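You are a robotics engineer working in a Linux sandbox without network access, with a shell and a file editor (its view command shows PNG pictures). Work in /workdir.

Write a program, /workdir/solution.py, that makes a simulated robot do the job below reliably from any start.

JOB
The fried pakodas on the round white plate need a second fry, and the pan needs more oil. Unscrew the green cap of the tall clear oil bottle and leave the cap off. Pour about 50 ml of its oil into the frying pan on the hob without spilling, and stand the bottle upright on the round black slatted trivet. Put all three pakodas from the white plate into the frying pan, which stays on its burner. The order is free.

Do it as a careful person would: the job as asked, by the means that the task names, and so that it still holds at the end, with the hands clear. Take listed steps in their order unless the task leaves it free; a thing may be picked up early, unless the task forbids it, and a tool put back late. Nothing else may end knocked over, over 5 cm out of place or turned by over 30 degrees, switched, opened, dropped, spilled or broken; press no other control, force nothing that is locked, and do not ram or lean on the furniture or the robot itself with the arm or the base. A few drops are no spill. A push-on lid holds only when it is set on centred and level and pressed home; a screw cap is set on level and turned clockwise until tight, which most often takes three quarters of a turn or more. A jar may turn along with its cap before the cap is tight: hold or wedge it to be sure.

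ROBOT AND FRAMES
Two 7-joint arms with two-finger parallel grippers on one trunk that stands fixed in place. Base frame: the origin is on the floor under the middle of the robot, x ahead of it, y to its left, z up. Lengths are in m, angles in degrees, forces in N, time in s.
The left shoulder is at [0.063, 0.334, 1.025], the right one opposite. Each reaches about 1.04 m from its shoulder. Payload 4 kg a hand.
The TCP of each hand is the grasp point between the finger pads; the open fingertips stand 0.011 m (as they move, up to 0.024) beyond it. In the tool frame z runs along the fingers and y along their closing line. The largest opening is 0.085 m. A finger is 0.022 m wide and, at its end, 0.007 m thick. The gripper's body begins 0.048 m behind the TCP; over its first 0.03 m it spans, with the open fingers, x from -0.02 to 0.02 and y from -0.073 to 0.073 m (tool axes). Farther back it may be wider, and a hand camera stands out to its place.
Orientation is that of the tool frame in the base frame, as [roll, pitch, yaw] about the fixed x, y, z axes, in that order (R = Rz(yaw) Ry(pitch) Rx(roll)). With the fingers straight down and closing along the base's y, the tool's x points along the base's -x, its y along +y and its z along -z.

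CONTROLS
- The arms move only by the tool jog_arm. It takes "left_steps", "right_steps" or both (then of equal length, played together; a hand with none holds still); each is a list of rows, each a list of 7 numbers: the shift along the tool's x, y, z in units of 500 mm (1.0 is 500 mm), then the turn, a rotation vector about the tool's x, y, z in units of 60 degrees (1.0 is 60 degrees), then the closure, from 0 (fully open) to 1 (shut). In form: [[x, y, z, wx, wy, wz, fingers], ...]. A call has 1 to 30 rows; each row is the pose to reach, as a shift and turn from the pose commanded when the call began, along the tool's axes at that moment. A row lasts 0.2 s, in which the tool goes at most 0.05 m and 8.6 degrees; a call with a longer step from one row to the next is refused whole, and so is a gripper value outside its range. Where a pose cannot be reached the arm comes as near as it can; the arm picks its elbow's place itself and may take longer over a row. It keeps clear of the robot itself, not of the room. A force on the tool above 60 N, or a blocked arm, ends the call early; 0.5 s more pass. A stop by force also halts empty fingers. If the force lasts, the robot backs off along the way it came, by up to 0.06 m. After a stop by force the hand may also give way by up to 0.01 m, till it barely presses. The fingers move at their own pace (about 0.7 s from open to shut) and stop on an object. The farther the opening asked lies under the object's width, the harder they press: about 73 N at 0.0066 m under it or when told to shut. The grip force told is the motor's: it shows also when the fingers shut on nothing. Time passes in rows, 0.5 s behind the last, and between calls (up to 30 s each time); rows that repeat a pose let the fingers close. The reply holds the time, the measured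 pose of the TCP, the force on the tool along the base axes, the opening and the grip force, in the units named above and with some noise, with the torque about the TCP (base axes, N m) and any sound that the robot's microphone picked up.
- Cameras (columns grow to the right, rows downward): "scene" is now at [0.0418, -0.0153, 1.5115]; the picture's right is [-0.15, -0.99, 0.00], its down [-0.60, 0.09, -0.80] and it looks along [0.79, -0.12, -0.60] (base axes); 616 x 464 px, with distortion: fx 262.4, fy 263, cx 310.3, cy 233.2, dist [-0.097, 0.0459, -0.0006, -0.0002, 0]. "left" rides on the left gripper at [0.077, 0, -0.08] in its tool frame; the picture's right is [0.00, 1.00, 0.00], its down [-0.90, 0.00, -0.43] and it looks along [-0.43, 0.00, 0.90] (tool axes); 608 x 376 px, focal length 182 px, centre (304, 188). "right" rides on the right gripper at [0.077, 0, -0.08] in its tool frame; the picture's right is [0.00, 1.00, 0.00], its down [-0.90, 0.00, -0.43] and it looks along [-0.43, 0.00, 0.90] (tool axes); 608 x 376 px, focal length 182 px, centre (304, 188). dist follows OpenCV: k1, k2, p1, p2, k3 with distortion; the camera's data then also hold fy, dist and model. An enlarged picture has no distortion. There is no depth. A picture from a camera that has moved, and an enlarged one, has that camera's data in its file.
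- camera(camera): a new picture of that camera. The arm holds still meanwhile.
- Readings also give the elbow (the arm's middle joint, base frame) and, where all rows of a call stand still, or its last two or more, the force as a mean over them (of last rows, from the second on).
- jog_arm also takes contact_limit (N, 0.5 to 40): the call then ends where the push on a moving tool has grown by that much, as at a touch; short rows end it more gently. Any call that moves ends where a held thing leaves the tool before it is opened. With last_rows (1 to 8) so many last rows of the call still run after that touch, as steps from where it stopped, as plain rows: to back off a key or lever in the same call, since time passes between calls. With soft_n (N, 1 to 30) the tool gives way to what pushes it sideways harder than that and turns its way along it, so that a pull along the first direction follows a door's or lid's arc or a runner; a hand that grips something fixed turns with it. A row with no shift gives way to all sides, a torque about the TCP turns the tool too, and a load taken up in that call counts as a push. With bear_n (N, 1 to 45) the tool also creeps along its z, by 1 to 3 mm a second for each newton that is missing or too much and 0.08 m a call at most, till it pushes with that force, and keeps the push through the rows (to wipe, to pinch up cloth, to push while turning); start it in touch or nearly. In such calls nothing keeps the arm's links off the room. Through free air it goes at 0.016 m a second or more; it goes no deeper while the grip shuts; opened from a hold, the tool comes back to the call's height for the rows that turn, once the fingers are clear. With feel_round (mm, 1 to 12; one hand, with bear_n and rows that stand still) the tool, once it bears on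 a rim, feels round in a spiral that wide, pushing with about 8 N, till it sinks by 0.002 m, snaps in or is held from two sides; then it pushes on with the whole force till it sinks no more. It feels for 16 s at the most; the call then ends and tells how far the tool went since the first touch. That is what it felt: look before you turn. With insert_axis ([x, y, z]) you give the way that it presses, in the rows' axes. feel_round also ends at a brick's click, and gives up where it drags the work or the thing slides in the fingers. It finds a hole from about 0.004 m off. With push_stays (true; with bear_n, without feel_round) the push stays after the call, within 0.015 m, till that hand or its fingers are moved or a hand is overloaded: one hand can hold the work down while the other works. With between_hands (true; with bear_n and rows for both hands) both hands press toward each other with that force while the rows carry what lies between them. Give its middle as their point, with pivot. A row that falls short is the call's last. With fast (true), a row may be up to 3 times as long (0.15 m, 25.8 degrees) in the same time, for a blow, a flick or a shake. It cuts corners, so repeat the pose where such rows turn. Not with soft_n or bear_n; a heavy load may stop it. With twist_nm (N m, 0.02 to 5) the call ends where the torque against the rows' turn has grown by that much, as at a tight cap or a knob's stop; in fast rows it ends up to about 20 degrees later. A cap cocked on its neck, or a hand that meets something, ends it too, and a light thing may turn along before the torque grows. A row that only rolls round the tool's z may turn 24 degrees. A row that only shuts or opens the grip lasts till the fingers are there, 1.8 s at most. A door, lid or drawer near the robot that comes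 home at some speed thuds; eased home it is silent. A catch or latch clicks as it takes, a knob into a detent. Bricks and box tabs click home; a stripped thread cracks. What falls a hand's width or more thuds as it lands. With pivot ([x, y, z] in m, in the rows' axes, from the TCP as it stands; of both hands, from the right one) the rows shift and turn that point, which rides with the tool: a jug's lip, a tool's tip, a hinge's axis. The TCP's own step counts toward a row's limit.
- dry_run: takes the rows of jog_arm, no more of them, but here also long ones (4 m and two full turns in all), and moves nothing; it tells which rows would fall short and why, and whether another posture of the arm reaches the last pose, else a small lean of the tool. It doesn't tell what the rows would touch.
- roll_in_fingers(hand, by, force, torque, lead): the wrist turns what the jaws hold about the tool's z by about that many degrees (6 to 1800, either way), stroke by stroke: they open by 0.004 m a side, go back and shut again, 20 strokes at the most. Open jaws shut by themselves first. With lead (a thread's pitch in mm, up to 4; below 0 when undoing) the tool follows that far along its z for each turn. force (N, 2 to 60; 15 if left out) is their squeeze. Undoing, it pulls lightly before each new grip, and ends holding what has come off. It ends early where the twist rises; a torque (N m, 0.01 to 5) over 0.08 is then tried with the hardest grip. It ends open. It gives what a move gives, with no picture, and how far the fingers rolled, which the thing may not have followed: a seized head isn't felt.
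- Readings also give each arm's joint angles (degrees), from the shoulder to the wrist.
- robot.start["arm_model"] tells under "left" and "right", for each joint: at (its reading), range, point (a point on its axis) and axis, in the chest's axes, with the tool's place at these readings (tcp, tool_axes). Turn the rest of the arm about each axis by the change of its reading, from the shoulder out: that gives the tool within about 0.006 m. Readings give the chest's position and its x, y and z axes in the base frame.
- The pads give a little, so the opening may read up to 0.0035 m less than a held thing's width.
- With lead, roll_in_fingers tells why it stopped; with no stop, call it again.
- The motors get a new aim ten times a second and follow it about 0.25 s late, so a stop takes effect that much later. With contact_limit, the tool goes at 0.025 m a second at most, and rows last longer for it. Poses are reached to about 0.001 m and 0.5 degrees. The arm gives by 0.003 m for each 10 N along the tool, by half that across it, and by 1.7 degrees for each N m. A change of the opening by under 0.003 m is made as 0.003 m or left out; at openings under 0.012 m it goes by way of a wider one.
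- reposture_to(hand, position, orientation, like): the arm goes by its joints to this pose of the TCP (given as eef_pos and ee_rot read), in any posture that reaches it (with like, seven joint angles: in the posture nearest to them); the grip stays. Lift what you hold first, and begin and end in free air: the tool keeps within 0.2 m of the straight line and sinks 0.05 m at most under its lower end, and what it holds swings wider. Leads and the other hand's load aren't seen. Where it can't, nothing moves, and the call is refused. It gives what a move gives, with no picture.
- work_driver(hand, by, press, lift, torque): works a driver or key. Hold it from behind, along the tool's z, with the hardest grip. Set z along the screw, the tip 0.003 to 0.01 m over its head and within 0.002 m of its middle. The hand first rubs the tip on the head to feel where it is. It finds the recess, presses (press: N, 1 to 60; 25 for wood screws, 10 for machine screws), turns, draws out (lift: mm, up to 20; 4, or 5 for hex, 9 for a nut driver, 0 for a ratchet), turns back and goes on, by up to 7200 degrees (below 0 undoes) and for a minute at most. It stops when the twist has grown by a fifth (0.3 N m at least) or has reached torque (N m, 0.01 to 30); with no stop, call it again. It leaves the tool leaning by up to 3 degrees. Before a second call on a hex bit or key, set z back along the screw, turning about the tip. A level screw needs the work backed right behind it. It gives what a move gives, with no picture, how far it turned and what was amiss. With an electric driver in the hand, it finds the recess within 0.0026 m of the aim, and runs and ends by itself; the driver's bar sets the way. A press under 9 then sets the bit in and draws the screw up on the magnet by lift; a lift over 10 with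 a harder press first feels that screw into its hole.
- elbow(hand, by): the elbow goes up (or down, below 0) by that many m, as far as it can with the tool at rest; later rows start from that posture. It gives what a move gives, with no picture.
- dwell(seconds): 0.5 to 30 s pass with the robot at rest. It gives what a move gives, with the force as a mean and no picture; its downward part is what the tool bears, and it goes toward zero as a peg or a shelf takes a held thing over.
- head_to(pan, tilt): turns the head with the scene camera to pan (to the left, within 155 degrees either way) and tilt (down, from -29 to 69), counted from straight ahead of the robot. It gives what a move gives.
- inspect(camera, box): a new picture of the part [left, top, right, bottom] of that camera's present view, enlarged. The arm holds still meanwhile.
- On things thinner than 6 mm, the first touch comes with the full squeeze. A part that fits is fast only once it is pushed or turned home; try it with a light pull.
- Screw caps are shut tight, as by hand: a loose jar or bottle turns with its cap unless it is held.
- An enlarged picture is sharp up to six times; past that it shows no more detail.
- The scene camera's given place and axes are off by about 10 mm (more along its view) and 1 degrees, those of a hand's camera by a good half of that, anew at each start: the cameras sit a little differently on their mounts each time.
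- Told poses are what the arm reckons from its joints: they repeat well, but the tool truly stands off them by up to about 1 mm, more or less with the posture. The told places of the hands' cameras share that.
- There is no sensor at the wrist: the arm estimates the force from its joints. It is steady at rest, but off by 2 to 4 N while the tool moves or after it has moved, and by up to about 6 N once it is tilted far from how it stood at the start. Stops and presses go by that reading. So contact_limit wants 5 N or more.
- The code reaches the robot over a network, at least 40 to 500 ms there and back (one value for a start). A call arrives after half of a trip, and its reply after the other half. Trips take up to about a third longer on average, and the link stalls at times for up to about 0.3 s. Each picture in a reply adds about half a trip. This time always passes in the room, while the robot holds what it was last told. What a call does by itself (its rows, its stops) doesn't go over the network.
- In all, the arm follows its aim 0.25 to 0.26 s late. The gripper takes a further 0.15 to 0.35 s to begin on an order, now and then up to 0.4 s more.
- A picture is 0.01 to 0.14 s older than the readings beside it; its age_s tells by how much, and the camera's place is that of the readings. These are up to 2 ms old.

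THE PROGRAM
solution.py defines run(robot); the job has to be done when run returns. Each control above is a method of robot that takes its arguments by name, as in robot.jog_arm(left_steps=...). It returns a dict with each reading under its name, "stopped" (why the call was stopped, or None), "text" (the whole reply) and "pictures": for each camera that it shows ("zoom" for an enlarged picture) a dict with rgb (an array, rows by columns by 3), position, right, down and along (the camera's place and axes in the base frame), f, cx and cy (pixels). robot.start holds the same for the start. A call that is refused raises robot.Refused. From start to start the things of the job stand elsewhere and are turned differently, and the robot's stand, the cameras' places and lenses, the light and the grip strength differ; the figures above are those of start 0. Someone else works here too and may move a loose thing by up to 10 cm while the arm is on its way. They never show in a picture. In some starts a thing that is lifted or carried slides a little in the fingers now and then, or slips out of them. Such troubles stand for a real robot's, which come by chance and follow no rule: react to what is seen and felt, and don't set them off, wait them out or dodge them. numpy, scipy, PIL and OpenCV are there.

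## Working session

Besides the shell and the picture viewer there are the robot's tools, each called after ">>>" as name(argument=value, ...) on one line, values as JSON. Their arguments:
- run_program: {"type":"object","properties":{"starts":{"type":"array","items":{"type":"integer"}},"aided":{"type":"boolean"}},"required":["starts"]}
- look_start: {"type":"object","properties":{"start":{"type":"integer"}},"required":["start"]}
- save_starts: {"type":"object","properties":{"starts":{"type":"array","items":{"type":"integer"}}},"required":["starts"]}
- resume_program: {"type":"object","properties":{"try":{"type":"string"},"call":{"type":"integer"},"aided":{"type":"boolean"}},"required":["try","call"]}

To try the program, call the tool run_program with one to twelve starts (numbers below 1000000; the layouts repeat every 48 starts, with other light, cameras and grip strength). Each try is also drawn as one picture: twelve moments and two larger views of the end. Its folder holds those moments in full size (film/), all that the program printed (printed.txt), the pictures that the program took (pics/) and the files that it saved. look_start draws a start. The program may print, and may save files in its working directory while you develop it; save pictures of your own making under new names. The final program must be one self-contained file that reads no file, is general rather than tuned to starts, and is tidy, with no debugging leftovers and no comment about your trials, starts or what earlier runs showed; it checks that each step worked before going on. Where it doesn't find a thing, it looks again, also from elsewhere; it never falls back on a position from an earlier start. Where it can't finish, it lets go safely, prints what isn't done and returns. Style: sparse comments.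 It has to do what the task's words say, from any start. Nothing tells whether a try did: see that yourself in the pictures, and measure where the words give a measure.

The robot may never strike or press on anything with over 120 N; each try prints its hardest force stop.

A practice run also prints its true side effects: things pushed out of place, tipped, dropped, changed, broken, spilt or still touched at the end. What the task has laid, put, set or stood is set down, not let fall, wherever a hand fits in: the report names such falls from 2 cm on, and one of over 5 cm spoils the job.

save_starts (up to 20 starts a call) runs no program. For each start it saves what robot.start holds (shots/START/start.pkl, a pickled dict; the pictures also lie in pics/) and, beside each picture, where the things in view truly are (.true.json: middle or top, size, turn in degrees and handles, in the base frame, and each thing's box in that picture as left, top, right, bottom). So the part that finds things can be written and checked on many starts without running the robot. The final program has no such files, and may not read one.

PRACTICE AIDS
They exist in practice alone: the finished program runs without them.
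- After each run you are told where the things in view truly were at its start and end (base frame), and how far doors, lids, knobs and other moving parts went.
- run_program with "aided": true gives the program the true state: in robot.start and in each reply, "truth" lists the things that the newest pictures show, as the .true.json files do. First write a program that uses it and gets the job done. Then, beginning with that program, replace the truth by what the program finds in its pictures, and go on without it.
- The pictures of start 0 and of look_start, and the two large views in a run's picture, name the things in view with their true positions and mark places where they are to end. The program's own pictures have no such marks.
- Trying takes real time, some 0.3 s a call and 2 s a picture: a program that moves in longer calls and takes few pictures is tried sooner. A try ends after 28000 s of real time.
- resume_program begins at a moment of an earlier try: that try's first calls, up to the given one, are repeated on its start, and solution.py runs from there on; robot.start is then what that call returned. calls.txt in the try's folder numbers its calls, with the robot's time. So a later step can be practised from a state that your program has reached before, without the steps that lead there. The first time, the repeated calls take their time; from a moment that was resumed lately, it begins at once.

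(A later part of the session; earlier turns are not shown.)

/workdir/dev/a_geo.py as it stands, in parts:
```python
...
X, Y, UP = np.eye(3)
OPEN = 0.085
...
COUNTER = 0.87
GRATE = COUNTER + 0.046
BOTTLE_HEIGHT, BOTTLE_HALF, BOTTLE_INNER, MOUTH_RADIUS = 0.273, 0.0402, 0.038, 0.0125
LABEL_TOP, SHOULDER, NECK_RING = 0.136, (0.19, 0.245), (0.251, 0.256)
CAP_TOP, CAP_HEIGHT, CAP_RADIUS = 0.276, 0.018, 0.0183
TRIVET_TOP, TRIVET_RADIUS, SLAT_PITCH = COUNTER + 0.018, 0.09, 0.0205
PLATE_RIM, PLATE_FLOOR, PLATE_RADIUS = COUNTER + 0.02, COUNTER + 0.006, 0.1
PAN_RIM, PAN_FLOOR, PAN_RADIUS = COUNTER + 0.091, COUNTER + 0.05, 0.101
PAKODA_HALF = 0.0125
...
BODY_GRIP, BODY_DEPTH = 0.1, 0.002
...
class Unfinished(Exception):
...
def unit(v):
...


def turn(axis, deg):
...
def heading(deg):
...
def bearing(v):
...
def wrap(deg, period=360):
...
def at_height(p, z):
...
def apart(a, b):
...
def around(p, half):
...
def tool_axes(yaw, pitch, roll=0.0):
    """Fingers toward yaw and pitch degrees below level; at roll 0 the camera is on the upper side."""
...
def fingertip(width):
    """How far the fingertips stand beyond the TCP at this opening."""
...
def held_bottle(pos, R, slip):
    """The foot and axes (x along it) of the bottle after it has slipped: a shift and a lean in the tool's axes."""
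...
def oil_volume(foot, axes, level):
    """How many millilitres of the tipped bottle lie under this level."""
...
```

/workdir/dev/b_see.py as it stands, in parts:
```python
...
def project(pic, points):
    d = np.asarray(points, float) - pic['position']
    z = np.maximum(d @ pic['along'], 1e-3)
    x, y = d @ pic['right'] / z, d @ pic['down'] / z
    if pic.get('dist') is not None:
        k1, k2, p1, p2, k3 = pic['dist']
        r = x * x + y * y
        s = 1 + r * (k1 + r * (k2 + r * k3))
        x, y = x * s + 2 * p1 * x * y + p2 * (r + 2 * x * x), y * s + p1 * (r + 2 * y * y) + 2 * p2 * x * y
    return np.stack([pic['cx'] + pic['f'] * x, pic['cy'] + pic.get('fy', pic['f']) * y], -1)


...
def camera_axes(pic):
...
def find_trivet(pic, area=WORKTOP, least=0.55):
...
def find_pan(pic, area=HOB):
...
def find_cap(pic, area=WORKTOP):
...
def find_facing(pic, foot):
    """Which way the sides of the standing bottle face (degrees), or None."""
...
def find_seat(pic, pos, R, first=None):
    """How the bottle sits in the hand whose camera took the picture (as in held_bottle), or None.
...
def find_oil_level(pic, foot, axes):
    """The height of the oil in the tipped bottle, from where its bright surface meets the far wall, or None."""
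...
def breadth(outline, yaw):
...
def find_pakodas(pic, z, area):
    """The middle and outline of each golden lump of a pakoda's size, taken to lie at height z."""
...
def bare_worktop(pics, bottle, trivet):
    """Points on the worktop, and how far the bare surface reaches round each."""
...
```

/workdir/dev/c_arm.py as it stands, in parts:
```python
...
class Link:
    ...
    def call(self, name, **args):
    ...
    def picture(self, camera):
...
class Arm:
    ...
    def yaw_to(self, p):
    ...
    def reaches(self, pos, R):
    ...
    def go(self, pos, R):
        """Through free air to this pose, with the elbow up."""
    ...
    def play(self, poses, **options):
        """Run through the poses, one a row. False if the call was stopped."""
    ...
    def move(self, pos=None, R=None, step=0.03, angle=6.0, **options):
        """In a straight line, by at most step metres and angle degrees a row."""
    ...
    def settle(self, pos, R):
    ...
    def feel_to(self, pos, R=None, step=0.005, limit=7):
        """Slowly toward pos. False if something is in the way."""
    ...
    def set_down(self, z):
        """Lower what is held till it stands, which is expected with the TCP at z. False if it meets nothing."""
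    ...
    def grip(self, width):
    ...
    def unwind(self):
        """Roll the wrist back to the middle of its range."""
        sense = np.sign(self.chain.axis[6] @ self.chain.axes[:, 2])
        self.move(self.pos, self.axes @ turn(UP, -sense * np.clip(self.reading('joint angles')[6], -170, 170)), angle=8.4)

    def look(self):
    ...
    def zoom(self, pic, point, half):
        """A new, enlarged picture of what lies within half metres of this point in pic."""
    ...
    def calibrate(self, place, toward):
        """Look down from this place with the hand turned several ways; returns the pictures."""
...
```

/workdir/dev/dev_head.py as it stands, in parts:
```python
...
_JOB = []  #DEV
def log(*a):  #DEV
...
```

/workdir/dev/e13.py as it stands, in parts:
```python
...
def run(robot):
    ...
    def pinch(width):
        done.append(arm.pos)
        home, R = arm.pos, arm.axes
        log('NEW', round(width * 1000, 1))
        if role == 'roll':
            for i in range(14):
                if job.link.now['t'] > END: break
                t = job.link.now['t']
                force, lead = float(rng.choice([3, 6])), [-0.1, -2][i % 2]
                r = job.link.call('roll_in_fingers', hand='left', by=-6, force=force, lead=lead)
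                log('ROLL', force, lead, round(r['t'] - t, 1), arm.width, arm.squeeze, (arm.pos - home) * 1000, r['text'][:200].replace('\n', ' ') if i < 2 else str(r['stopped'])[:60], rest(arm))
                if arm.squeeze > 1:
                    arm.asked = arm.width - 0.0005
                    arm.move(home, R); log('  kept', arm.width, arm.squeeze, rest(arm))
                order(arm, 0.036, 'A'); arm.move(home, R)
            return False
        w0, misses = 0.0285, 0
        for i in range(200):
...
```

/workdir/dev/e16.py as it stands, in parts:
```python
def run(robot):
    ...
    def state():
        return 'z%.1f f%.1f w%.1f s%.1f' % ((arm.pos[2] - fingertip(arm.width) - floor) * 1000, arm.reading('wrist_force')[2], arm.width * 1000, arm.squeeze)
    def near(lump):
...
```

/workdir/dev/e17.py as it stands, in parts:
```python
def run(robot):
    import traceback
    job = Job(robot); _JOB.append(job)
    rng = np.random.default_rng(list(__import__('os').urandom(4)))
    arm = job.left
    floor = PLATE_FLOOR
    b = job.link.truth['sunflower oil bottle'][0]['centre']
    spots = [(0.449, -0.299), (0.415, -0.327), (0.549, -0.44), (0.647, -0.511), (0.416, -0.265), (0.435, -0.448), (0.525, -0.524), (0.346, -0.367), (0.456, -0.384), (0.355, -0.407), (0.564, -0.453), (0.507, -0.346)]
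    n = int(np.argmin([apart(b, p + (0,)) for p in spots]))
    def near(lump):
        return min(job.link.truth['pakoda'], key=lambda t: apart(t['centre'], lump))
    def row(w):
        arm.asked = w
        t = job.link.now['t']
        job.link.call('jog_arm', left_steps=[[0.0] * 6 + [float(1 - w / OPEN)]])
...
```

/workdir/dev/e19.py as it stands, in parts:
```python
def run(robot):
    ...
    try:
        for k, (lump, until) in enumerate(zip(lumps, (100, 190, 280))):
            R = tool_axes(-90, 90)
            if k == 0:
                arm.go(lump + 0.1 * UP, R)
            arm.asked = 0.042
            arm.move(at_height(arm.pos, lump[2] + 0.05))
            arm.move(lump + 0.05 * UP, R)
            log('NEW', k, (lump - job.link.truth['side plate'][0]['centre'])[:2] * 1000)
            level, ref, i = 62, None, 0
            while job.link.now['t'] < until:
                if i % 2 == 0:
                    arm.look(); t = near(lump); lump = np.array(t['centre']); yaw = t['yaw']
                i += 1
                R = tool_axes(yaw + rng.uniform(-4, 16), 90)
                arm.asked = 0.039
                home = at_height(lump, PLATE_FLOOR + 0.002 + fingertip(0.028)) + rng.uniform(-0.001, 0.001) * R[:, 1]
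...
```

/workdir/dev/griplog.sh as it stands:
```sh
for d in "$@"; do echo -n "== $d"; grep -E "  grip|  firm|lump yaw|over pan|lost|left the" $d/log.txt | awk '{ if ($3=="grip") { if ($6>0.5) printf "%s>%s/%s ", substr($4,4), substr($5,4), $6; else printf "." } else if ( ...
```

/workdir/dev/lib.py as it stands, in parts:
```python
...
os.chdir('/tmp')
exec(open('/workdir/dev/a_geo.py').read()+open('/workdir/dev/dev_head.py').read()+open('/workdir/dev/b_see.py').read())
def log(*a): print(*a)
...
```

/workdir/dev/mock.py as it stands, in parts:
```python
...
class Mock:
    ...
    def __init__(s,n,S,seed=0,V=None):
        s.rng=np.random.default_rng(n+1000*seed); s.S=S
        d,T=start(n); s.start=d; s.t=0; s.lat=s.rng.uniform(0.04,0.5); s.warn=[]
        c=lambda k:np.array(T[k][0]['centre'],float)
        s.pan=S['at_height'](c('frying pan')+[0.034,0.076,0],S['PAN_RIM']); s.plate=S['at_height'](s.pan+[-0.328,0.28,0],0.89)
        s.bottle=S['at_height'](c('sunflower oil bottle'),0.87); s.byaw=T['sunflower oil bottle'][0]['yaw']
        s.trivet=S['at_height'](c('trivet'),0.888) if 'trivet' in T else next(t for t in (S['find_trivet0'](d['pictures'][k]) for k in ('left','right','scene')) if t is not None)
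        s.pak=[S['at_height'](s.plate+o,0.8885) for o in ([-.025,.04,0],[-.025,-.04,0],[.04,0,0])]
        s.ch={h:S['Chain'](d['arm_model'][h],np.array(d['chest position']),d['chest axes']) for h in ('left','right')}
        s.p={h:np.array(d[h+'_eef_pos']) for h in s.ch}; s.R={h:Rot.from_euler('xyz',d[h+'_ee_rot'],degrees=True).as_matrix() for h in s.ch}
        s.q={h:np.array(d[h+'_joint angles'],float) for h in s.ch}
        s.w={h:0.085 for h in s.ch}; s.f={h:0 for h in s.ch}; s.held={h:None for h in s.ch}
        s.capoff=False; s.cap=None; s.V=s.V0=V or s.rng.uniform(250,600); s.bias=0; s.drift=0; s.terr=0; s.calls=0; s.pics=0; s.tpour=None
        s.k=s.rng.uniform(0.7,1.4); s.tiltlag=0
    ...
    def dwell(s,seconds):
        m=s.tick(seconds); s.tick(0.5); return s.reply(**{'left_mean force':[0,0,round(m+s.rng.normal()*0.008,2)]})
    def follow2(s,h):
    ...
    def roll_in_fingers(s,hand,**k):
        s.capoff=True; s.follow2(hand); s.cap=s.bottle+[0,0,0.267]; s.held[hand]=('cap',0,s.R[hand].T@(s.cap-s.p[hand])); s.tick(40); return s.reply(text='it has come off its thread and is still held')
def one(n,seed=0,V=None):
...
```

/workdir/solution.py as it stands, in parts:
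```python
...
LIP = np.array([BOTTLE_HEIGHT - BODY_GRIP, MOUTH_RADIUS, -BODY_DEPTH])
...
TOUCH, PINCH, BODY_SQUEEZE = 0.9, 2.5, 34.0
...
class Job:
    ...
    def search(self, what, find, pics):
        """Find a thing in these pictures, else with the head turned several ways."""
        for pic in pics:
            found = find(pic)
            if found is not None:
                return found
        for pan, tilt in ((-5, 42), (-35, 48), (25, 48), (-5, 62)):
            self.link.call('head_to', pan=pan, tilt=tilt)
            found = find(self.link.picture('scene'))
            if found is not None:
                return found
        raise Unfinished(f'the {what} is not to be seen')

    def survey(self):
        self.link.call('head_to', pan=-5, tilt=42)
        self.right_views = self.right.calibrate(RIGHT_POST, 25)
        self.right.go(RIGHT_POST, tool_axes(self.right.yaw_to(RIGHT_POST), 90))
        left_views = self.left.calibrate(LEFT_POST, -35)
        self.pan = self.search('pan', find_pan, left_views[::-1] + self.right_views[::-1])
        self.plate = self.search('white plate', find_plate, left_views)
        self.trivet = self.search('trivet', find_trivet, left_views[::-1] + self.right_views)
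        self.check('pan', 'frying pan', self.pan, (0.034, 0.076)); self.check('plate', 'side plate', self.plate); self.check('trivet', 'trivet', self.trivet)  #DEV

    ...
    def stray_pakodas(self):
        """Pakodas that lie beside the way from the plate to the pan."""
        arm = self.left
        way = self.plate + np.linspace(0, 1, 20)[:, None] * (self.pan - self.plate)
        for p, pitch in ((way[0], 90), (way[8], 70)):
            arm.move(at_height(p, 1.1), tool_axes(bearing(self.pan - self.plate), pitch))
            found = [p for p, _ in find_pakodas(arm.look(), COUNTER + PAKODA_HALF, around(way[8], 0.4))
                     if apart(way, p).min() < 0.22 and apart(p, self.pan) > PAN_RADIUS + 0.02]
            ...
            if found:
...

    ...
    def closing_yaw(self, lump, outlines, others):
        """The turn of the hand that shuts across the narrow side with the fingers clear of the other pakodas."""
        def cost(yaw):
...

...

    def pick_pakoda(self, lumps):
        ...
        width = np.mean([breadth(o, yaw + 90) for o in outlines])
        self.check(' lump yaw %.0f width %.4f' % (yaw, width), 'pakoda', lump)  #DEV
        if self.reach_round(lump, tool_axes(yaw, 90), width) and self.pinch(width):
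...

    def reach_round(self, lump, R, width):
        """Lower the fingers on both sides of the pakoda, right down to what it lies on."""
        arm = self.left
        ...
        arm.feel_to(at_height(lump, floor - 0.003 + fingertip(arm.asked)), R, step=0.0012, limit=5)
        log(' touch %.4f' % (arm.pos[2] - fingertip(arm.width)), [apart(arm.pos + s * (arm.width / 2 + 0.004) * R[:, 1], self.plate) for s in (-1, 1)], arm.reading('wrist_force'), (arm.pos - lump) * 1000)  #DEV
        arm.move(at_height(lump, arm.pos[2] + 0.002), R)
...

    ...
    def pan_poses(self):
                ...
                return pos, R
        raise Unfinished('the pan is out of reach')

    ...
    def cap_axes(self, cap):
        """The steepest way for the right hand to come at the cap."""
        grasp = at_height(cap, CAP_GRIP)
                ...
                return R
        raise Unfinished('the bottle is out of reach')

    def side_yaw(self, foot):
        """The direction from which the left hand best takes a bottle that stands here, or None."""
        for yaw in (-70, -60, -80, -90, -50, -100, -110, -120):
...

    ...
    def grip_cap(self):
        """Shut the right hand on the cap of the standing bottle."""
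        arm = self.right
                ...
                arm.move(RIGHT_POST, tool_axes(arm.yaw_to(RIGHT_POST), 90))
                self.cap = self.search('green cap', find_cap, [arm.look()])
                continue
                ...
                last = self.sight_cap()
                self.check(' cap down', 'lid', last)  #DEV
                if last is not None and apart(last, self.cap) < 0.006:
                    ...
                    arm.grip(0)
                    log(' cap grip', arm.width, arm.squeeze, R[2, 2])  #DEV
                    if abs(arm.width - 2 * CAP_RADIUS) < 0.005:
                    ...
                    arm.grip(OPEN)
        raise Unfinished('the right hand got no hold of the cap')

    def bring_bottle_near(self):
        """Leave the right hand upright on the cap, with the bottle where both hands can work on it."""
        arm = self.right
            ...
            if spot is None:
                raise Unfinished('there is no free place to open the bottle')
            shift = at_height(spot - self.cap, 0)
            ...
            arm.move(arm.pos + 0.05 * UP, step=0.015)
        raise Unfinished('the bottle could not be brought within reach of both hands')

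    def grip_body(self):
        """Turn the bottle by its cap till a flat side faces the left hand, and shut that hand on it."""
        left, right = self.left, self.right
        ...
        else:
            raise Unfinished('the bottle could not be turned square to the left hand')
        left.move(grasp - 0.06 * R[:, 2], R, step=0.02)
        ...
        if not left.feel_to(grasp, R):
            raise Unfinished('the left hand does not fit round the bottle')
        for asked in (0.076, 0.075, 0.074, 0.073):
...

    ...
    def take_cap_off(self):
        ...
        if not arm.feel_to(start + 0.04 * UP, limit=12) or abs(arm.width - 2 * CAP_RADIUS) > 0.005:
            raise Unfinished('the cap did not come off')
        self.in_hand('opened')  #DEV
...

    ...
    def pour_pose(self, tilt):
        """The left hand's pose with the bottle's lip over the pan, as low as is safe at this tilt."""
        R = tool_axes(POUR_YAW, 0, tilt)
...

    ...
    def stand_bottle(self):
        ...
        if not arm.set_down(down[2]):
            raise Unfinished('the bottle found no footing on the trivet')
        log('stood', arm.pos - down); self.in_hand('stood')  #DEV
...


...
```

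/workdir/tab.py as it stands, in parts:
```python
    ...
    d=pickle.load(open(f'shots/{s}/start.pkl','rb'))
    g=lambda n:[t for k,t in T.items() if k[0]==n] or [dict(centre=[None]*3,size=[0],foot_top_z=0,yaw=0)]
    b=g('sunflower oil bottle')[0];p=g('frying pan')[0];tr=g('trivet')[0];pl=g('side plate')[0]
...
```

View /workdir/start0/pics/000_scene.png

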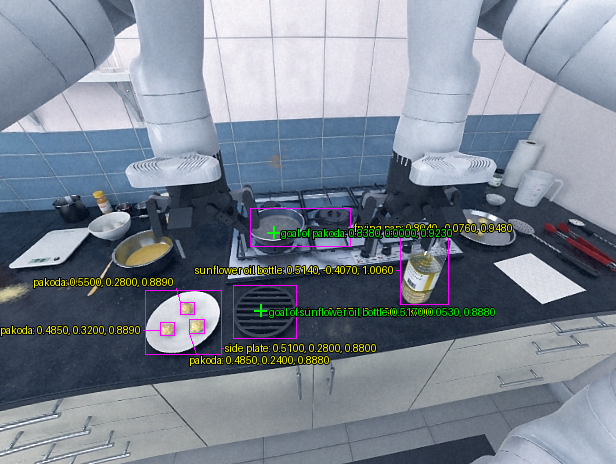

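```bash
cd /workdir/dev; cp d_job.py old/d_job_018.py; cat > d_job.py <<'E'
class Gauge:
    """Reads the oil in the tipped bottle with the camera of the hand that holds it."""

    def __init__(self, arm, pic, foot, axes):
        view = camera_axes(pic)
        self.arm, self.pic = arm, pic
        self.spot = foot + axes @ [0.165, 0.012, BOTTLE_INNER]
        self.foot, self.axes = view.T @ (foot - pic['position']), view.T @ axes

    def read(self, wait):
        """The time, the millilitres in the bottle and how many millimetres the oil stands over the lip, or None."""
        time = self.arm.link.call('dwell', seconds=wait)['t']
        pic = self.arm.zoom(self.pic, self.spot, 0.03)
        view = camera_axes(pic)
        foot, axes = pic['position'] + view @ self.foot, view @ self.axes
        level = find_oil_level(pic, foot, axes)
        if level is None:
            log('   no level')  #DEV
            return None
        log('   gauge tilt %.2f V %.1f head %.2f force %.1f' % (np.degrees(np.arccos(axes[2, 0])), oil_volume(foot, axes, level), 1000 * (level - (foot + axes @ LIP)[2]), self.arm.reading('mean force')[2] / 0.009025))  #DEV
        return time, oil_volume(foot, axes, level), 1000 * (level - (foot + axes @ LIP)[2])

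    def at_rest(self):
        """The millilitres and the height over the lip once the oil has stopped swaying, or None."""
        last = self.read(2.0)
        for _ in range(5):
            reading = self.read(0.5)
            if reading and last and abs(reading[1] - last[1]) < 6:
                return np.mean([reading[1:], last[1:]], 0)
            last = reading or last
        return None


# ---------------------------------------------------------------- the job

LEFT_POST, RIGHT_POST = np.array([0.45, 0.25, 1.16]), np.array([0.42, -0.42, 1.235])
SIDE_POST = np.array([0.5, 0.0, 1.08])
CAMERA_OFFSET = 0.077
PAN_SLOTS = ((0.018, -0.03), (0.018, 0.03), (-0.035, 0.0))
CAP_GRIP = COUNTER + CAP_TOP - CAP_HEIGHT + fingertip(2 * CAP_RADIUS)

# Openings that hold without crushing (m), and the least grip force that means a hold (N)
PAKODA_PINCH, BODY_PINCH, HOLD = 0.0213, 0.072, 4.0

# The oil rises over the lip by HEAD_PER_DEGREE (mm) and the bottle holds ML_PER_DEGREE less for each degree of tilt
OIL_WANTED, HEAD_PER_DEGREE, ML_PER_DEGREE = 51.0, 2.75, 47.0
POUR_YAW = -10


class Job:
    def __init__(self, robot):
        self.link = Link(robot)
        self.left, self.right = Arm(self.link, 'left'), Arm(self.link, 'right')
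        self.pan = self.plate = self.trivet = self.cap = None
        self.laid, self.in_pan = [], []
        self.bottle_held = self.cap_held = False
        self.seat, self.slip = np.zeros(4), np.zeros(4)
        self.tilt = self.pour_pitch = 0.0

    def check(self, tag, name, p, offset=(0, 0)):  #DEV
        ts = self.link.truth.get(name)  #DEV
        if p is None or not ts: return log(tag, p)  #DEV
        t = min(ts, key=lambda t: apart(t['centre'], p))  #DEV
        log(tag, p, 'err mm', ((p - t['centre'])[:2] - offset) * 1000, 'true', t['centre'], t.get('yaw'), t.get('tilt'))  #DEV

    def attempt(self, what, step):
        try:
            step()
        except (Unfinished, self.link.robot.Refused) as why:
            print(f'Not done: {what} ({why})')
            log('NOT DONE', what, why)  #DEV
            return False
        return True

    def search(self, what, find, pics):
        """Find a thing in these pictures, else with the head turned several ways."""
        for pic in pics:
            found = find(pic)
            if found is not None:
                return found
        for pan, tilt in ((-5, 42), (-35, 48), (25, 48), (-5, 62)):
            self.link.call('head_to', pan=pan, tilt=tilt)
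            found = find(self.link.picture('scene'))
            if found is not None:
                return found
        raise Unfinished(f'the {what} is not to be seen')

    def survey(self):
        self.link.call('head_to', pan=-5, tilt=42)
        self.right_views = self.right.calibrate(RIGHT_POST, 25)
        self.right.go(RIGHT_POST, tool_axes(self.right.yaw_to(RIGHT_POST), 90))
        left_views = self.left.calibrate(LEFT_POST, -35)
        self.pan = self.search('pan', find_pan, left_views[::-1] + self.right_views[::-1])
        self.plate = self.search('white plate', find_plate, left_views)
        self.trivet = self.search('trivet', find_trivet, left_views[::-1] + self.right_views)
        self.check('pan', 'frying pan', self.pan, (0.034, 0.076)); self.check('plate', 'side plate', self.plate); self.check('trivet', 'trivet', self.trivet)  #DEV

    def follow_pan(self, pic):
        """True if this picture shows the pan to stand elsewhere than thought."""
        pan = find_pan(pic, around(self.pan, 0.25))
        self.check(' pan', 'frying pan', pan, (0.034, 0.076))  #DEV
        moved = pan is not None and apart(pan, self.pan) > 0.012
        if moved:
            self.laid = [p + pan - self.pan for p in self.laid]
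            self.pan = pan
        return moved

    def follow_trivet(self, pic, least=0.55):
        """True if this picture shows the trivet."""
        trivet = find_trivet(pic, around(self.trivet, 0.25), least)
        self.check(' trivet', 'trivet', trivet)  #DEV
        if trivet is not None:
            self.trivet = trivet
        return trivet is not None

    def free_places(self, room):
        """Bare places on the worktop, those nearest to where the bottle last stood first."""
        pic = self.right.look()
        self.follow_trivet(pic)
        points, reach = bare_worktop(self.right_views + [pic], self.cap, self.trivet)
        points = points[reach > room]
        return points[np.argsort(apart(points, self.cap))]

    # -- pakodas

    def move_pakodas(self):
        misses = 0
        for _ in range(10):
            lumps = self.pakodas_on_plate()
            if not lumps and max(len(self.laid), len(self.in_pan)) < 3:
                lumps = self.stray_pakodas()
            if not lumps:
                break
            if self.pick_pakoda(lumps, PAKODA_PINCH - 0.0025 * np.clip(misses - 1, 0, 2)):
                self.place_pakoda()
                misses = 0
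            else:
                misses += 1
        count = max(len(self.laid), len(self.in_pan))
        if lumps or count < 3:
            raise Unfinished(f'{count} of them are in the pan')

    def pakodas_on_plate(self):
        arm = self.left
        arm.move(at_height(self.plate, 1.05), tool_axes(arm.yaw_to(self.plate), 90), step=0.045, angle=8)
        pic = arm.look()
        self.plate = self.search('white plate', find_plate, [pic])
        lumps = [p for p, _ in find_pakodas(pic, PLATE_FLOOR + PAKODA_HALF, around(self.plate, 0.13))]
        log('lumps', len(lumps))  #DEV
        return [p for p in lumps if apart(p, self.plate) < PLATE_RADIUS]

    def stray_pakodas(self):
        """Pakodas that lie beside the way from the plate to the pan."""
        arm = self.left
        way = self.plate + np.linspace(0, 1, 20)[:, None] * (self.pan - self.plate)
        for p, pitch in ((way[0], 90), (way[8], 70)):
            arm.move(at_height(p, 1.1), tool_axes(bearing(self.pan - self.plate), pitch))
            found = [p for p, _ in find_pakodas(arm.look(), COUNTER + PAKODA_HALF, around(way[8], 0.4))
                     if apart(way, p).min() < 0.22 and apart(p, self.pan) > PAN_RADIUS + 0.02]
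            log('strays', found)  #DEV
            if found:
                return found
        self.count_in_pan()
        return []

    def sight_pakoda(self, lump, within):
        found = [f for f in find_pakodas(self.left.look(), lump[2], around(lump, 0.07)) if apart(f[0], lump) < within]
        self.check(' sight', 'pakoda', found[0][0] if found else None)  #DEV
        return min(found, key=lambda f: apart(f[0], lump), default=None)

    def closing_yaw(self, lump, outlines, others):
        """The turn of the hand that shuts across the narrow side with the fingers clear of the other pakodas."""
        def cost(yaw):
            fingers = [lump + s * 0.028 * heading(yaw + 90) for s in (-1, 1)]
            crowding = sum(max(0, 0.033 - apart(f, o)) for f in fingers for o in others)
            return np.mean([breadth(o, yaw + a) for o in outlines for a in (80, 90, 100)]) + crowding

        return min(self.left.yaw_to(lump) + np.arange(-88, 89, 4), key=cost)

    def pick_pakoda(self, lumps, pinch):
        arm = self.left
        lump, *others = sorted(lumps, key=lambda p: apart(p, self.pan))
        # Seen from straight above with the hand turned both ways, the camera's own offset cancels.
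        sights = []
        for roll in (88, -88):
            R = tool_axes(arm.yaw_to(lump), 90, roll)
            arm.move(lump + 0.08 * UP - CAMERA_OFFSET * R[:, 0], R, angle=8.4)
            sights.append(self.sight_pakoda(lump, 0.025))
        if None in sights or apart(sights[0][0], sights[1][0]) > 0.02:
            return False
        (first, second), outlines = zip(*sights)
        lump = (first + second) / 2
        yaw = self.closing_yaw(lump, outlines, others)
        width = np.mean([breadth(o, yaw + 90) for o in outlines])
        self.check(' lump yaw %.0f width %.4f' % (yaw, width), 'pakoda', lump)  #DEV
        if self.reach_round(lump, tool_axes(yaw, 90), width):
            arm.grip(pinch)
            log(' PINCH', round(pinch, 4), arm.width, arm.squeeze)  #DEV
            self.held_at = arm.axes.T @ (lump - arm.pos) * [1, 0, 1]
            if arm.squeeze > HOLD and arm.move(arm.pos + 0.012 * UP, step=0.005) and arm.squeeze > HOLD:
                return True
            log(' lost', arm.width, arm.squeeze)  #DEV
            arm.grip(width + 0.008)
        arm.move(at_height(arm.pos, lump[2] + 0.07))
        arm.grip(OPEN)
        return False

    def reach_round(self, lump, R, width):
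        """Lower the fingers on both sides of the pakoda, right down to what it lies on."""
        arm = self.left
        floor = lump[2] - PAKODA_HALF
        arm.asked = width + 0.02
        arm.move(lump + 0.042 * UP, R, angle=8.4)
        sight = self.sight_pakoda(lump, 0.012)
        if sight is None:
            return False
        arm.feel_to(at_height(lump, floor + 0.008 + fingertip(arm.asked)), R, step=0.003, limit=6)
        if self.sight_pakoda(sight[0], 0.007) is None:
            return False
        arm.asked = width + 0.008
        arm.feel_to(at_height(lump, floor - 0.003 + fingertip(arm.asked)), R, step=0.0012, limit=5)
        log(' touch %.4f' % (arm.pos[2] - fingertip(arm.width)), arm.reading('wrist_force'), (arm.pos - lump) * 1000)  #DEV
        arm.move(at_height(lump, arm.pos[2] + 0.002), R)
        return arm.pos[2] - fingertip(arm.width) < lump[2]

    def pan_pose(self):
        """The hand's pose for setting the pakoda on a free place in the pan."""
        arm = self.left
        yaw = arm.yaw_to(self.pan)
        slots = [at_height(self.pan, PAN_FLOOR + 0.019) + a * heading(yaw) + b * heading(yaw + 90) for a, b in PAN_SLOTS]
        slot = max(slots, key=lambda s: min([0.04] + [apart(s, p) for p in self.in_pan + self.laid]))
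        for pitch in range(75, 29, -3):
            R = tool_axes(yaw, pitch)
            pos = slot - R @ self.held_at
            if arm.reaches(pos, R) and arm.reaches(pos + 0.06 * UP, R):
                return pos, R
        raise Unfinished('the pan is out of reach')

    def place_pakoda(self):
        arm = self.left
        pos, R = self.pan_pose()
        back = -unit(at_height(R[:, 2], 0))
        arm.move(at_height(arm.pos, PAN_RIM + 0.03), step=0.015)
        if arm.squeeze > HOLD / 2:
            arm.move(pos + 0.06 * UP + 0.04 * back, R, step=0.025, angle=5)
        log(' over pan', arm.width, arm.squeeze, (arm.pos - pos) * 1000)  #DEV
        if arm.squeeze > HOLD / 2:
            if self.follow_pan(arm.look()):
                pos, R = self.pan_pose()
            arm.move(pos + 0.035 * UP, R, step=0.015)
            arm.feel_to(pos, R, limit=6)
            log(' release', (arm.pos - pos) * 1000, arm.width, arm.squeeze)  #DEV
            if apart(arm.pos, pos) < 0.02:
                self.laid.append(arm.pos + R @ self.held_at)
            arm.grip(arm.width + 0.014)
        arm.move(arm.pos + 0.05 * UP, step=0.015)
        arm.asked = OPEN
        arm.move(pos + 0.11 * UP + 0.09 * back, R)
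        self.count_in_pan()

    def count_in_pan(self):
        pic = self.left.zoom(self.left.look(), self.pan, 0.12)
        self.in_pan = [p for p, _ in find_pakodas(pic, PAN_FLOOR + 0.016, around(self.pan, 0.11)) if apart(p, self.pan) < 0.085]
        log('in pan', [(p - self.pan)[:2] * 1000 for p in self.in_pan], [(t['foot_top_z'], t['tilt']) for t in self.link.truth.get('pakoda') or []])  #DEV

    # -- getting hold of the bottle

    def open_bottle(self):
        self.let_go(self.left)
        self.left.go(LEFT_POST, tool_axes(self.left.yaw_to(LEFT_POST), 90))
        self.bring_bottle_near()
        self.take_bottle()
        self.take_cap_off()
        self.carry_to_pan()

    def cap_axes(self, cap):
        """The steepest way for the right hand to come at the cap."""
        grasp = at_height(cap, CAP_GRIP)
        for pitch in range(90, 44, -5):
            R = tool_axes(self.right.yaw_to(cap), pitch)
            if self.right.reaches(grasp, R) and self.right.reaches(grasp + 0.05 * UP, R):
                return R
        raise Unfinished('the bottle is out of reach')

    def side_yaw(self, foot):
        """The direction from which the left hand best takes a bottle that stands here, or None."""
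        for yaw in (-70, -60, -80, -90, -50, -100, -110, -120):
            R = tool_axes(yaw, 0)
            grasp = foot + BODY_GRIP * UP
            back = grasp - 0.12 * R[:, 2] + 0.07 * UP
            if self.left.reaches(grasp, R) and self.left.reaches(back, R) and (back - 0.31 * R[:, 2])[0] > 0.22:
                return yaw
        return None

    def fit_to_open(self, p):
        reach = apart(p, self.right.chain.shoulder)
        return 0.26 < reach < 0.48 and self.side_yaw(at_height(p, COUNTER)) is not None

    def sight_cap(self):
        arm = self.right
        pic = arm.look()
        cap = find_cap(pic)
        return None if cap is None else find_cap(arm.zoom(pic, cap - 0.012 * UP, 0.04), around(cap, 0.03))

    def grip_cap(self):
        """Shut the right hand on the cap of the standing bottle."""
        arm = self.right
        for _ in range(5):
            R = self.cap_axes(self.cap)
            over = at_height(self.cap, CAP_GRIP + 0.05)
            arm.move(at_height(arm.pos, max(arm.pos[2], over[2])))
            arm.move(over, R)
            sights = []
            for roll in (88, -88):
                arm.move(over, R @ turn(UP, roll), angle=8.4)
                sights.append(self.sight_cap())
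                self.check(' cap', 'lid', sights[-1])  #DEV
            arm.move(over, R, angle=8.4)
            last = self.sight_cap()
            self.check(' cap', 'lid', last)  #DEV
            if last is None:
                arm.move(RIGHT_POST, tool_axes(arm.yaw_to(RIGHT_POST), 90))
                self.cap = self.search('green cap', find_cap, [arm.look()])
                continue
            if any(s is None or apart(s, last) > 0.012 for s in sights) or apart(last, self.cap) > 0.025:
                self.cap = last
                continue
            self.cap = np.mean(sights, 0)
            grasp = at_height(self.cap, CAP_GRIP) - 0.012 * at_height(R[:, 2], 0)
            arm.move(grasp + 0.035 * UP, R)
            if arm.feel_to(grasp, R):
                last = self.sight_cap()
                self.check(' cap down', 'lid', last)  #DEV
                if last is not None and apart(last, self.cap) < 0.006:
                    arm.settle(grasp, R)
                    arm.grip(0)
                    log(' cap grip', arm.width, arm.squeeze, R[2, 2])  #DEV
                    if self.cap_in_fingers():
                        return
                    arm.grip(OPEN)
        raise Unfinished('the right hand got no hold of the cap')

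    def cap_in_fingers(self):
        return abs(self.right.width - 2 * CAP_RADIUS) < 0.005

    def bring_bottle_near(self):
        """Leave the right hand upright on the cap, with the bottle where both hands can work on it."""
        arm = self.right
        self.cap = self.search('green cap', find_cap, [arm.look()] + self.right_views)
        self.check('cap', 'lid', self.cap)  #DEV
        for _ in range(4):
            self.grip_cap()
            if arm.axes[2, 2] < -0.999 and self.fit_to_open(self.cap):
                return
            places = self.free_places(0.055)
            spot = next(filter(self.fit_to_open, places[apart(places, arm.chain.shoulder) < 0.455][:150]), None)
            if spot is None:
                raise Unfinished('there is no free place to open the bottle')
            shift = at_height(spot - self.cap, 0)
            log('carry', self.cap, 'to', spot)  #DEV
            clear = apart(self.cap + np.linspace(0, 1, 20)[:, None] * shift, self.trivet).min() > TRIVET_RADIUS + 0.05
            start = arm.pos
            lift = (0.012 if clear else 0.035) * UP
            if arm.move(start + lift, step=0.005) and arm.move(start + lift + shift, step=0.012):
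                arm.set_down(start[2])
            self.cap = self.cap + at_height(arm.pos - start, 0)
            log(' set', arm.pos - start)  #DEV
            arm.grip(OPEN)
            arm.move(arm.pos + 0.05 * UP, step=0.015)
        raise Unfinished('the bottle could not be brought within reach of both hands')

    def take_bottle(self):
        """Turn the bottle by its cap till a flat side faces the left hand, and shut that hand on it."""
        left, right = self.left, self.right
        foot = at_height(right.pos, COUNTER)
        yaw = self.side_yaw(foot)
        if yaw is None:
            raise Unfinished('the left hand cannot reach the bottle')
        R = tool_axes(yaw, 0)
        left.go(SIDE_POST, tool_axes(-80, 0))
        left.move(foot + (BODY_GRIP + 0.07) * UP - 0.118 * R[:, 2], R)
        for _ in range(6):
            facing = find_facing(left.zoom(left.look(), foot + 0.09 * UP, 0.075), foot)
            log('facing', facing, yaw)  #DEV
            skew = 20 if facing is None else wrap(yaw - facing, 90)
            if abs(skew) < 2.5:
                return self.grip_body(foot, R)
            right.move(right.pos, turn(UP, skew) @ right.axes, angle=4)
        raise Unfinished('the bottle could not be turned square to the left hand')

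    def grip_body(self, foot, R):
        arm = self.left
        grasp = foot + BODY_GRIP * UP + BODY_DEPTH * R[:, 2]
        arm.move(grasp - 0.06 * R[:, 2], R, step=0.02)
        arm.settle(grasp - 0.06 * R[:, 2], R)
        if not arm.feel_to(grasp, R):
            raise Unfinished('the left hand does not fit round the bottle')
        for _ in range(3):
            arm.grip(BODY_PINCH)
            log('body', arm.width, arm.squeeze)  #DEV
            if arm.squeeze > 15:
                break
            arm.grip(OPEN)
        else:
            raise Unfinished('the left hand got no hold of the bottle')
        self.bottle_held = True
        pic = arm.look()
        seat = find_seat(pic, arm.pos, arm.axes)
        self.seat, self.slip = np.zeros(4) if seat is None else seat, np.zeros(4)
        # The hand is to lean when it pours, so that its camera looks at the oil from a little above.
        foot, axes = held_bottle(arm.pos, arm.axes, self.seat)
        self.pour_pitch = np.clip(np.degrees(((pic['position'] - foot) @ axes[:, 1] + 0.006) / 0.08), 0, 10)
        log('pour pitch', self.pour_pitch)  #DEV

    def sight_bottle(self):
        """Note how far the bottle has slipped in the fingers; returns the picture."""
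        arm = self.left
        if arm.squeeze < HOLD:
            self.bottle_held = False
            raise Unfinished('the bottle has slipped out of the hand')
        pic = arm.look()
        seat = find_seat(pic, arm.pos, arm.axes, self.seat)
        if seat is not None:
            self.slip = seat - self.seat
        t = (self.link.truth.get('sunflower oil bottle') or [None])[0]; log('in hand', arm.width, arm.squeeze, t and (arm.axes.T @ (t['centre'] - arm.pos) * 1000, t['tilt'], t['yaw']))  #DEV
        return pic

    # -- the cap

    def take_cap_off(self):
        arm = self.right
        start = arm.pos
        for _ in range(3):
            reply = self.link.call('roll_in_fingers', hand='right', by=-720, force=40, torque=2.0, lead=-3)
            log('roll', arm.pos - start, arm.width, arm.squeeze, self.left.width, self.left.squeeze, arm.reading('joint angles'))  #DEV
            if 'come off' in reply['text']:
                break
        arm.asked = 0
        if not arm.feel_to(start + 0.04 * UP, limit=12) or not self.cap_in_fingers():
            raise Unfinished('the cap did not come off')
        self.cap_held = True
        arm.unwind()
        aside = arm.pos + 0.19 * heading(-100)
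        arm.move(aside, tool_axes(arm.yaw_to(aside), 70))

    def put_cap_down(self):
        """On the place where the bottle stood, if that is free."""
        arm = self.right
        spot = self.cap
        self.follow_trivet(arm.look())
        bottle = held_bottle(self.left.pos, self.left.axes, self.slip)[0]
        if apart(spot, self.trivet) < TRIVET_RADIUS + 0.03 or apart(spot, bottle) < 0.2:
            spot = next((p for p in self.free_places(0.035)
                         if apart(p, bottle) > 0.2 and 0.26 < apart(p, arm.chain.shoulder) < 0.55), None)
        if spot is None:
            raise Unfinished('there is no free place for it')
        down, R = at_height(spot, COUNTER + fingertip(2 * CAP_RADIUS)), tool_axes(arm.yaw_to(spot), 90)
        arm.move(down + 0.2 * UP, R)
        arm.move(down + 0.03 * UP, R)
        if not self.cap_in_fingers():
            self.cap_held = False
            raise Unfinished('it has slipped out of the hand')
        if np.linalg.norm(arm.pos - down) > 0.04 or not arm.set_down(down[2]):
            raise Unfinished('it found no footing')
        log('cap down', (arm.pos - down) * 1000, arm.width)  #DEV
        arm.grip(0.06)
        self.cap_held, self.cap_place = False, down
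        arm.move(down + 0.2 * UP, R)
        arm.asked = OPEN

    def watch(self, thing, pitch):
        """A picture from the right hand, which keeps well to the right of this thing."""
        post = RIGHT_POST + min(0, thing[1] - 0.25 - RIGHT_POST[1]) * Y
        self.right.move(post, tool_axes(35, pitch))
        return self.right.look()

    # -- pouring

    def pour_pose(self, tilt):
        """The left hand's pose with the bottle's lip over the pan, as low as is safe at this tilt."""
        R = tool_axes(POUR_YAW, self.pour_pitch * min(tilt / 60, 1), tilt)
        foot, axes = held_bottle(np.zeros(3), R, self.slip)
        lip = foot + axes @ LIP
        along = np.linspace(0, BOTTLE_HEIGHT, 28)
        side = np.c_[along, np.interp(along, SHOULDER, [BOTTLE_HALF, CAP_RADIUS]), 0 * along]
        hand = [[x, y, z] for x in (-0.015, 0.015) for y, z in ((0.05, 0.01), (0.075, -0.04))]
        rim = np.vstack([foot + side @ axes.T, hand @ R.T]) - lip
        target = self.pan + 0.012 * heading(POUR_YAW + 90)
        floor = np.interp(apart(target + rim, self.pan), [PAN_RADIUS + 0.02, PAN_RADIUS + 0.06], [PAN_RIM, GRATE])
        return at_height(target, (floor - rim[:, 2]).max() + np.interp(tilt, [0, 60], [0.055, 0.025])) - lip, R

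    def tilt_to(self, end, rate=4.0):
        start, self.tilt = self.tilt, end
        rows = max(int(np.ceil(abs(end - start) / rate)), 1)
        if not self.left.play([self.pour_pose(a) for a in np.linspace(start, end, rows + 1)[1:]]):
            self.tilt = np.degrees(np.arccos(min(self.left.axes[2, 0], 1)))
            raise Unfinished('the tipping of the bottle was stopped')

    def carry_to_pan(self):
        arm = self.left
        for _ in range(3):
            foot, R = held_bottle(arm.pos, arm.axes, self.slip)
            if arm.move(arm.pos + 0.02 * UP, step=0.006) and arm.squeeze > HOLD:
                break
            arm.grip(OPEN)
            self.bottle_held = False
            self.grip_body(foot, R)
        pos, R = self.pour_pose(0)
        arm.move(at_height(arm.pos, pos[2]), step=0.015)
        self.sight_bottle()
        arm.move(*self.pour_pose(0), step=0.02, angle=3)

    def pour(self):
        arm = self.left
        self.follow_pan(self.watch(self.pan, 45))
        self.sight_bottle()
        arm.move(*self.pour_pose(0), step=0.02, angle=3)
        try:
            self.tilt_to(76)
            pic = self.sight_bottle()
            gauge = Gauge(arm, pic, *held_bottle(arm.pos, arm.axes, self.seat + self.slip))
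            self.follow_pan(self.right.look())
            arm.move(*self.pour_pose(self.tilt), step=0.008)
            self.tilt_to_brink(gauge)
            # The oil is measured before and after at the same tilts, where none runs.
            marks = self.tilt + np.array([0, 0.7, 1.4])
            before, head = self.measure(gauge, marks)
            poured = 0
            for _ in range(4):
                self.dose(gauge, np.mean(before) - poured, OIL_WANTED - poured, head)
                self.tilt_to(marks[0] - 1.5, 6)
                after, head = self.measure(gauge, marks)
                poured = np.median(before - after)
                log('POURED %.1f' % poured, before, after, marks)  #DEV
                if poured > OIL_WANTED - 7:
                    break
            self.right.zoom(self.right.look(), self.pan + 0.06 * UP, 0.16)  #DEV
        finally:
            self.tilt_to(0, 6)
        if abs(poured - OIL_WANTED) > 12:
            raise Unfinished(f'about {poured:.0f} ml were poured')

    def tilt_to_brink(self, gauge):
        """Till the oil stands some 7 mm under the lip."""
        while self.tilt < 102:
            reading = gauge.at_rest()
            if reading is None and self.tilt > 85:
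                break
            step = 2 if reading is None else (-7 - reading[1]) / HEAD_PER_DEGREE
            self.tilt_to(self.tilt + min(step, 6), 1.5)
            if reading is not None and step < 4:
                return
        raise Unfinished('the oil in the bottle is not to be seen')

    def measure(self, gauge, tilts):
        """The millilitres that the bottle shows at each of these tilts, and the oil's height over the lip at the last."""
        readings = []
        for tilt in tilts:
            self.tilt_to(tilt)
            readings.append(gauge.at_rest())
            if readings[-1] is None:
                raise Unfinished('the oil in the bottle cannot be measured')
        volumes, heads = np.transpose(readings)
        return volumes, np.median(heads + (tilts[-1] - tilts) * HEAD_PER_DEGREE)

    def dose(self, gauge, volume, wanted, head):
        """Tip the bottle till the wanted millilitres have run out, counting what runs while it is tipped back."""
        goal = volume - wanted
        self.tilt_to(self.tilt + (4 + wanted / 20 - head) / HEAD_PER_DEGREE, 1.0)
        history, blind = [], 0
        while blind < 3 and self.tilt < 105:
            reading = gauge.read(0.5)
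            blind = 0 if reading else blind + 1
            history += [reading] if reading else []
            if len(history) < 2:
                continue
            (then, earlier, _), (now, volume, _) = history[max(len(history) - 3, 0)], history[-1]
            rate = np.clip((earlier - volume) / (now - then), 0, 8)
            log('  dose left %.1f rate %.1f' % (volume - goal, rate))  #DEV
            if volume - 1.6 * rate < goal + 1:
                return
            if rate < 1.0 and len(history) > 3:
                self.tilt_to(self.tilt + 0.25 + min(volume - goal, wanted) / ML_PER_DEGREE)
                history = []

    # -- the trivet

    def stand_on_trivet(self):
        arm, eye = self.left, self.right
        for _ in range(4):
            self.trivet = self.search('trivet', find_trivet, [self.watch(self.trivet, 60)])
            self.check('trivet', 'trivet', self.trivet)  #DEV
            foot = self.trivet
            self.watch(foot, 60)
            self.hover(foot)
            if self.follow_trivet(eye.zoom(eye.look(), foot, 0.17), 0.38) and apart(foot, self.trivet) < 0.012:
                return self.stand(foot)
            arm.move(at_height(arm.pos, self.pour_pose(0)[0][2]), step=0.015)
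            arm.move(*self.pour_pose(0), step=0.02, angle=3)
        raise Unfinished('the trivet is not to be seen under the bottle')

    def stand_on_worktop(self):
        spot = next((p for p in self.free_places(0.06)[:300]
                     if apart(p, self.cap_place) > 0.08 and self.side_yaw(p) is not None), None)
        if spot is None:
            raise Unfinished('there is no free place for it')
        self.watch(spot, 60)
        self.hover(spot)
        self.stand(spot)

    def standing_pose(self, foot):
        """The left hand's pose in which the bottle stands upright on this place."""
        yaw = self.side_yaw(foot)
        if yaw is None:
            raise Unfinished('the place is out of reach')
        R = tool_axes(yaw, np.clip(self.slip[3], -8, 25))
        return foot - held_bottle(np.zeros(3), R, self.slip)[0], R

    def hover(self, foot):
        arm = self.left
        self.sight_bottle()
        pos, R = self.standing_pose(foot)
        arm.move(at_height(pos, max(arm.pos[2], pos[2] + 0.04)), R, step=0.02, angle=3)
        arm.move(pos + 0.04 * UP, R, step=0.015)

    def stand(self, foot):
        arm = self.left
        self.sight_bottle()
        pos, R = self.standing_pose(foot)
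        arm.move(pos + 0.02 * UP, R, step=0.008, angle=2)
        arm.settle(pos + 0.02 * UP, R)
        if not arm.set_down(pos[2]):
            raise Unfinished('the bottle found no footing')
        log('stood', (arm.pos - pos) * 1000, self.slip * [1000, 1000, 1000, 1])  #DEV
        arm.grip(OPEN)
        self.bottle_held = False
        back = -unit(at_height(R[:, 2], 0))
        arm.move(arm.pos + 0.07 * back, step=0.006)
        arm.move(pos + 0.15 * back + 0.05 * UP, R)
        upright = find_facing(arm.zoom(arm.look(), foot + 0.09 * UP, 0.075), foot) is not None
        log('end', upright, self.link.truth.get('sunflower oil bottle'), foot)  #DEV
        if not upright:
            raise Unfinished('the bottle is not seen to stand where it was put')

    # -- giving up

    def let_go(self, arm):
        """Set down whatever this hand still holds, open it and draw it back."""
        if arm.asked == OPEN:
            return
        if arm.squeeze > HOLD / 2 and arm.width > 0.01:
            arm.feel_to(at_height(arm.pos, COUNTER))
        arm.grip(OPEN)
        arm.move(arm.pos - 0.08 * arm.axes[:, 2], step=0.01)


def run(robot):
    job = Job(robot)
    _JOB.append(job)  #DEV
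    if not job.attempt('the whole job', job.survey):
        return
    job.attempt('putting the three pakodas into the pan', job.move_pakodas)
    opened = job.attempt('opening the bottle, pouring and standing it on the trivet', job.open_bottle)
    if job.cap_held:
        job.attempt('putting the cap down', job.put_cap_down)
    if opened:
        job.attempt('pouring 50 ml of oil', job.pour)
        job.attempt('standing the bottle on the trivet', job.stand_on_trivet)
        if job.bottle_held:
            job.attempt('standing the bottle on the worktop instead', job.stand_on_worktop)
    for arm in (job.right, job.left):
        job.attempt(f'clearing the {arm.hand} hand', lambda: job.let_go(arm))
E
python3 - <<'E'
import re
s=open('/workdir/dev/a_geo.py').read()
s=s.replace("LABEL_TOP, SHOULDER, NECK_RING = 0.136, (0.19, 0.245), (0.251, 0.256)","LABEL_TOP, SHOULDER = 0.136, (0.19, 0.245)\nLIP = np.array([BOTTLE_HEIGHT, MOUTH_RADIUS, 0])")
open('/workdir/dev/a_geo.py','w').write(s)
E
python3 -c "
exec(open('a_geo.py').read())
R=tool_axes(-70,5); print(held_bottle(np.zeros(3),R,np.array([0,0,0,5.]))[1][:,0], held_bottle(np.zeros(3),R,np.array([0,0,0,-5.]))[1][:,0])"
```

```text
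[5.85681879e-18 9.15520476e-18 1.00000000e+00] [ 0.05939117 -0.16317591  0.98480775]
```

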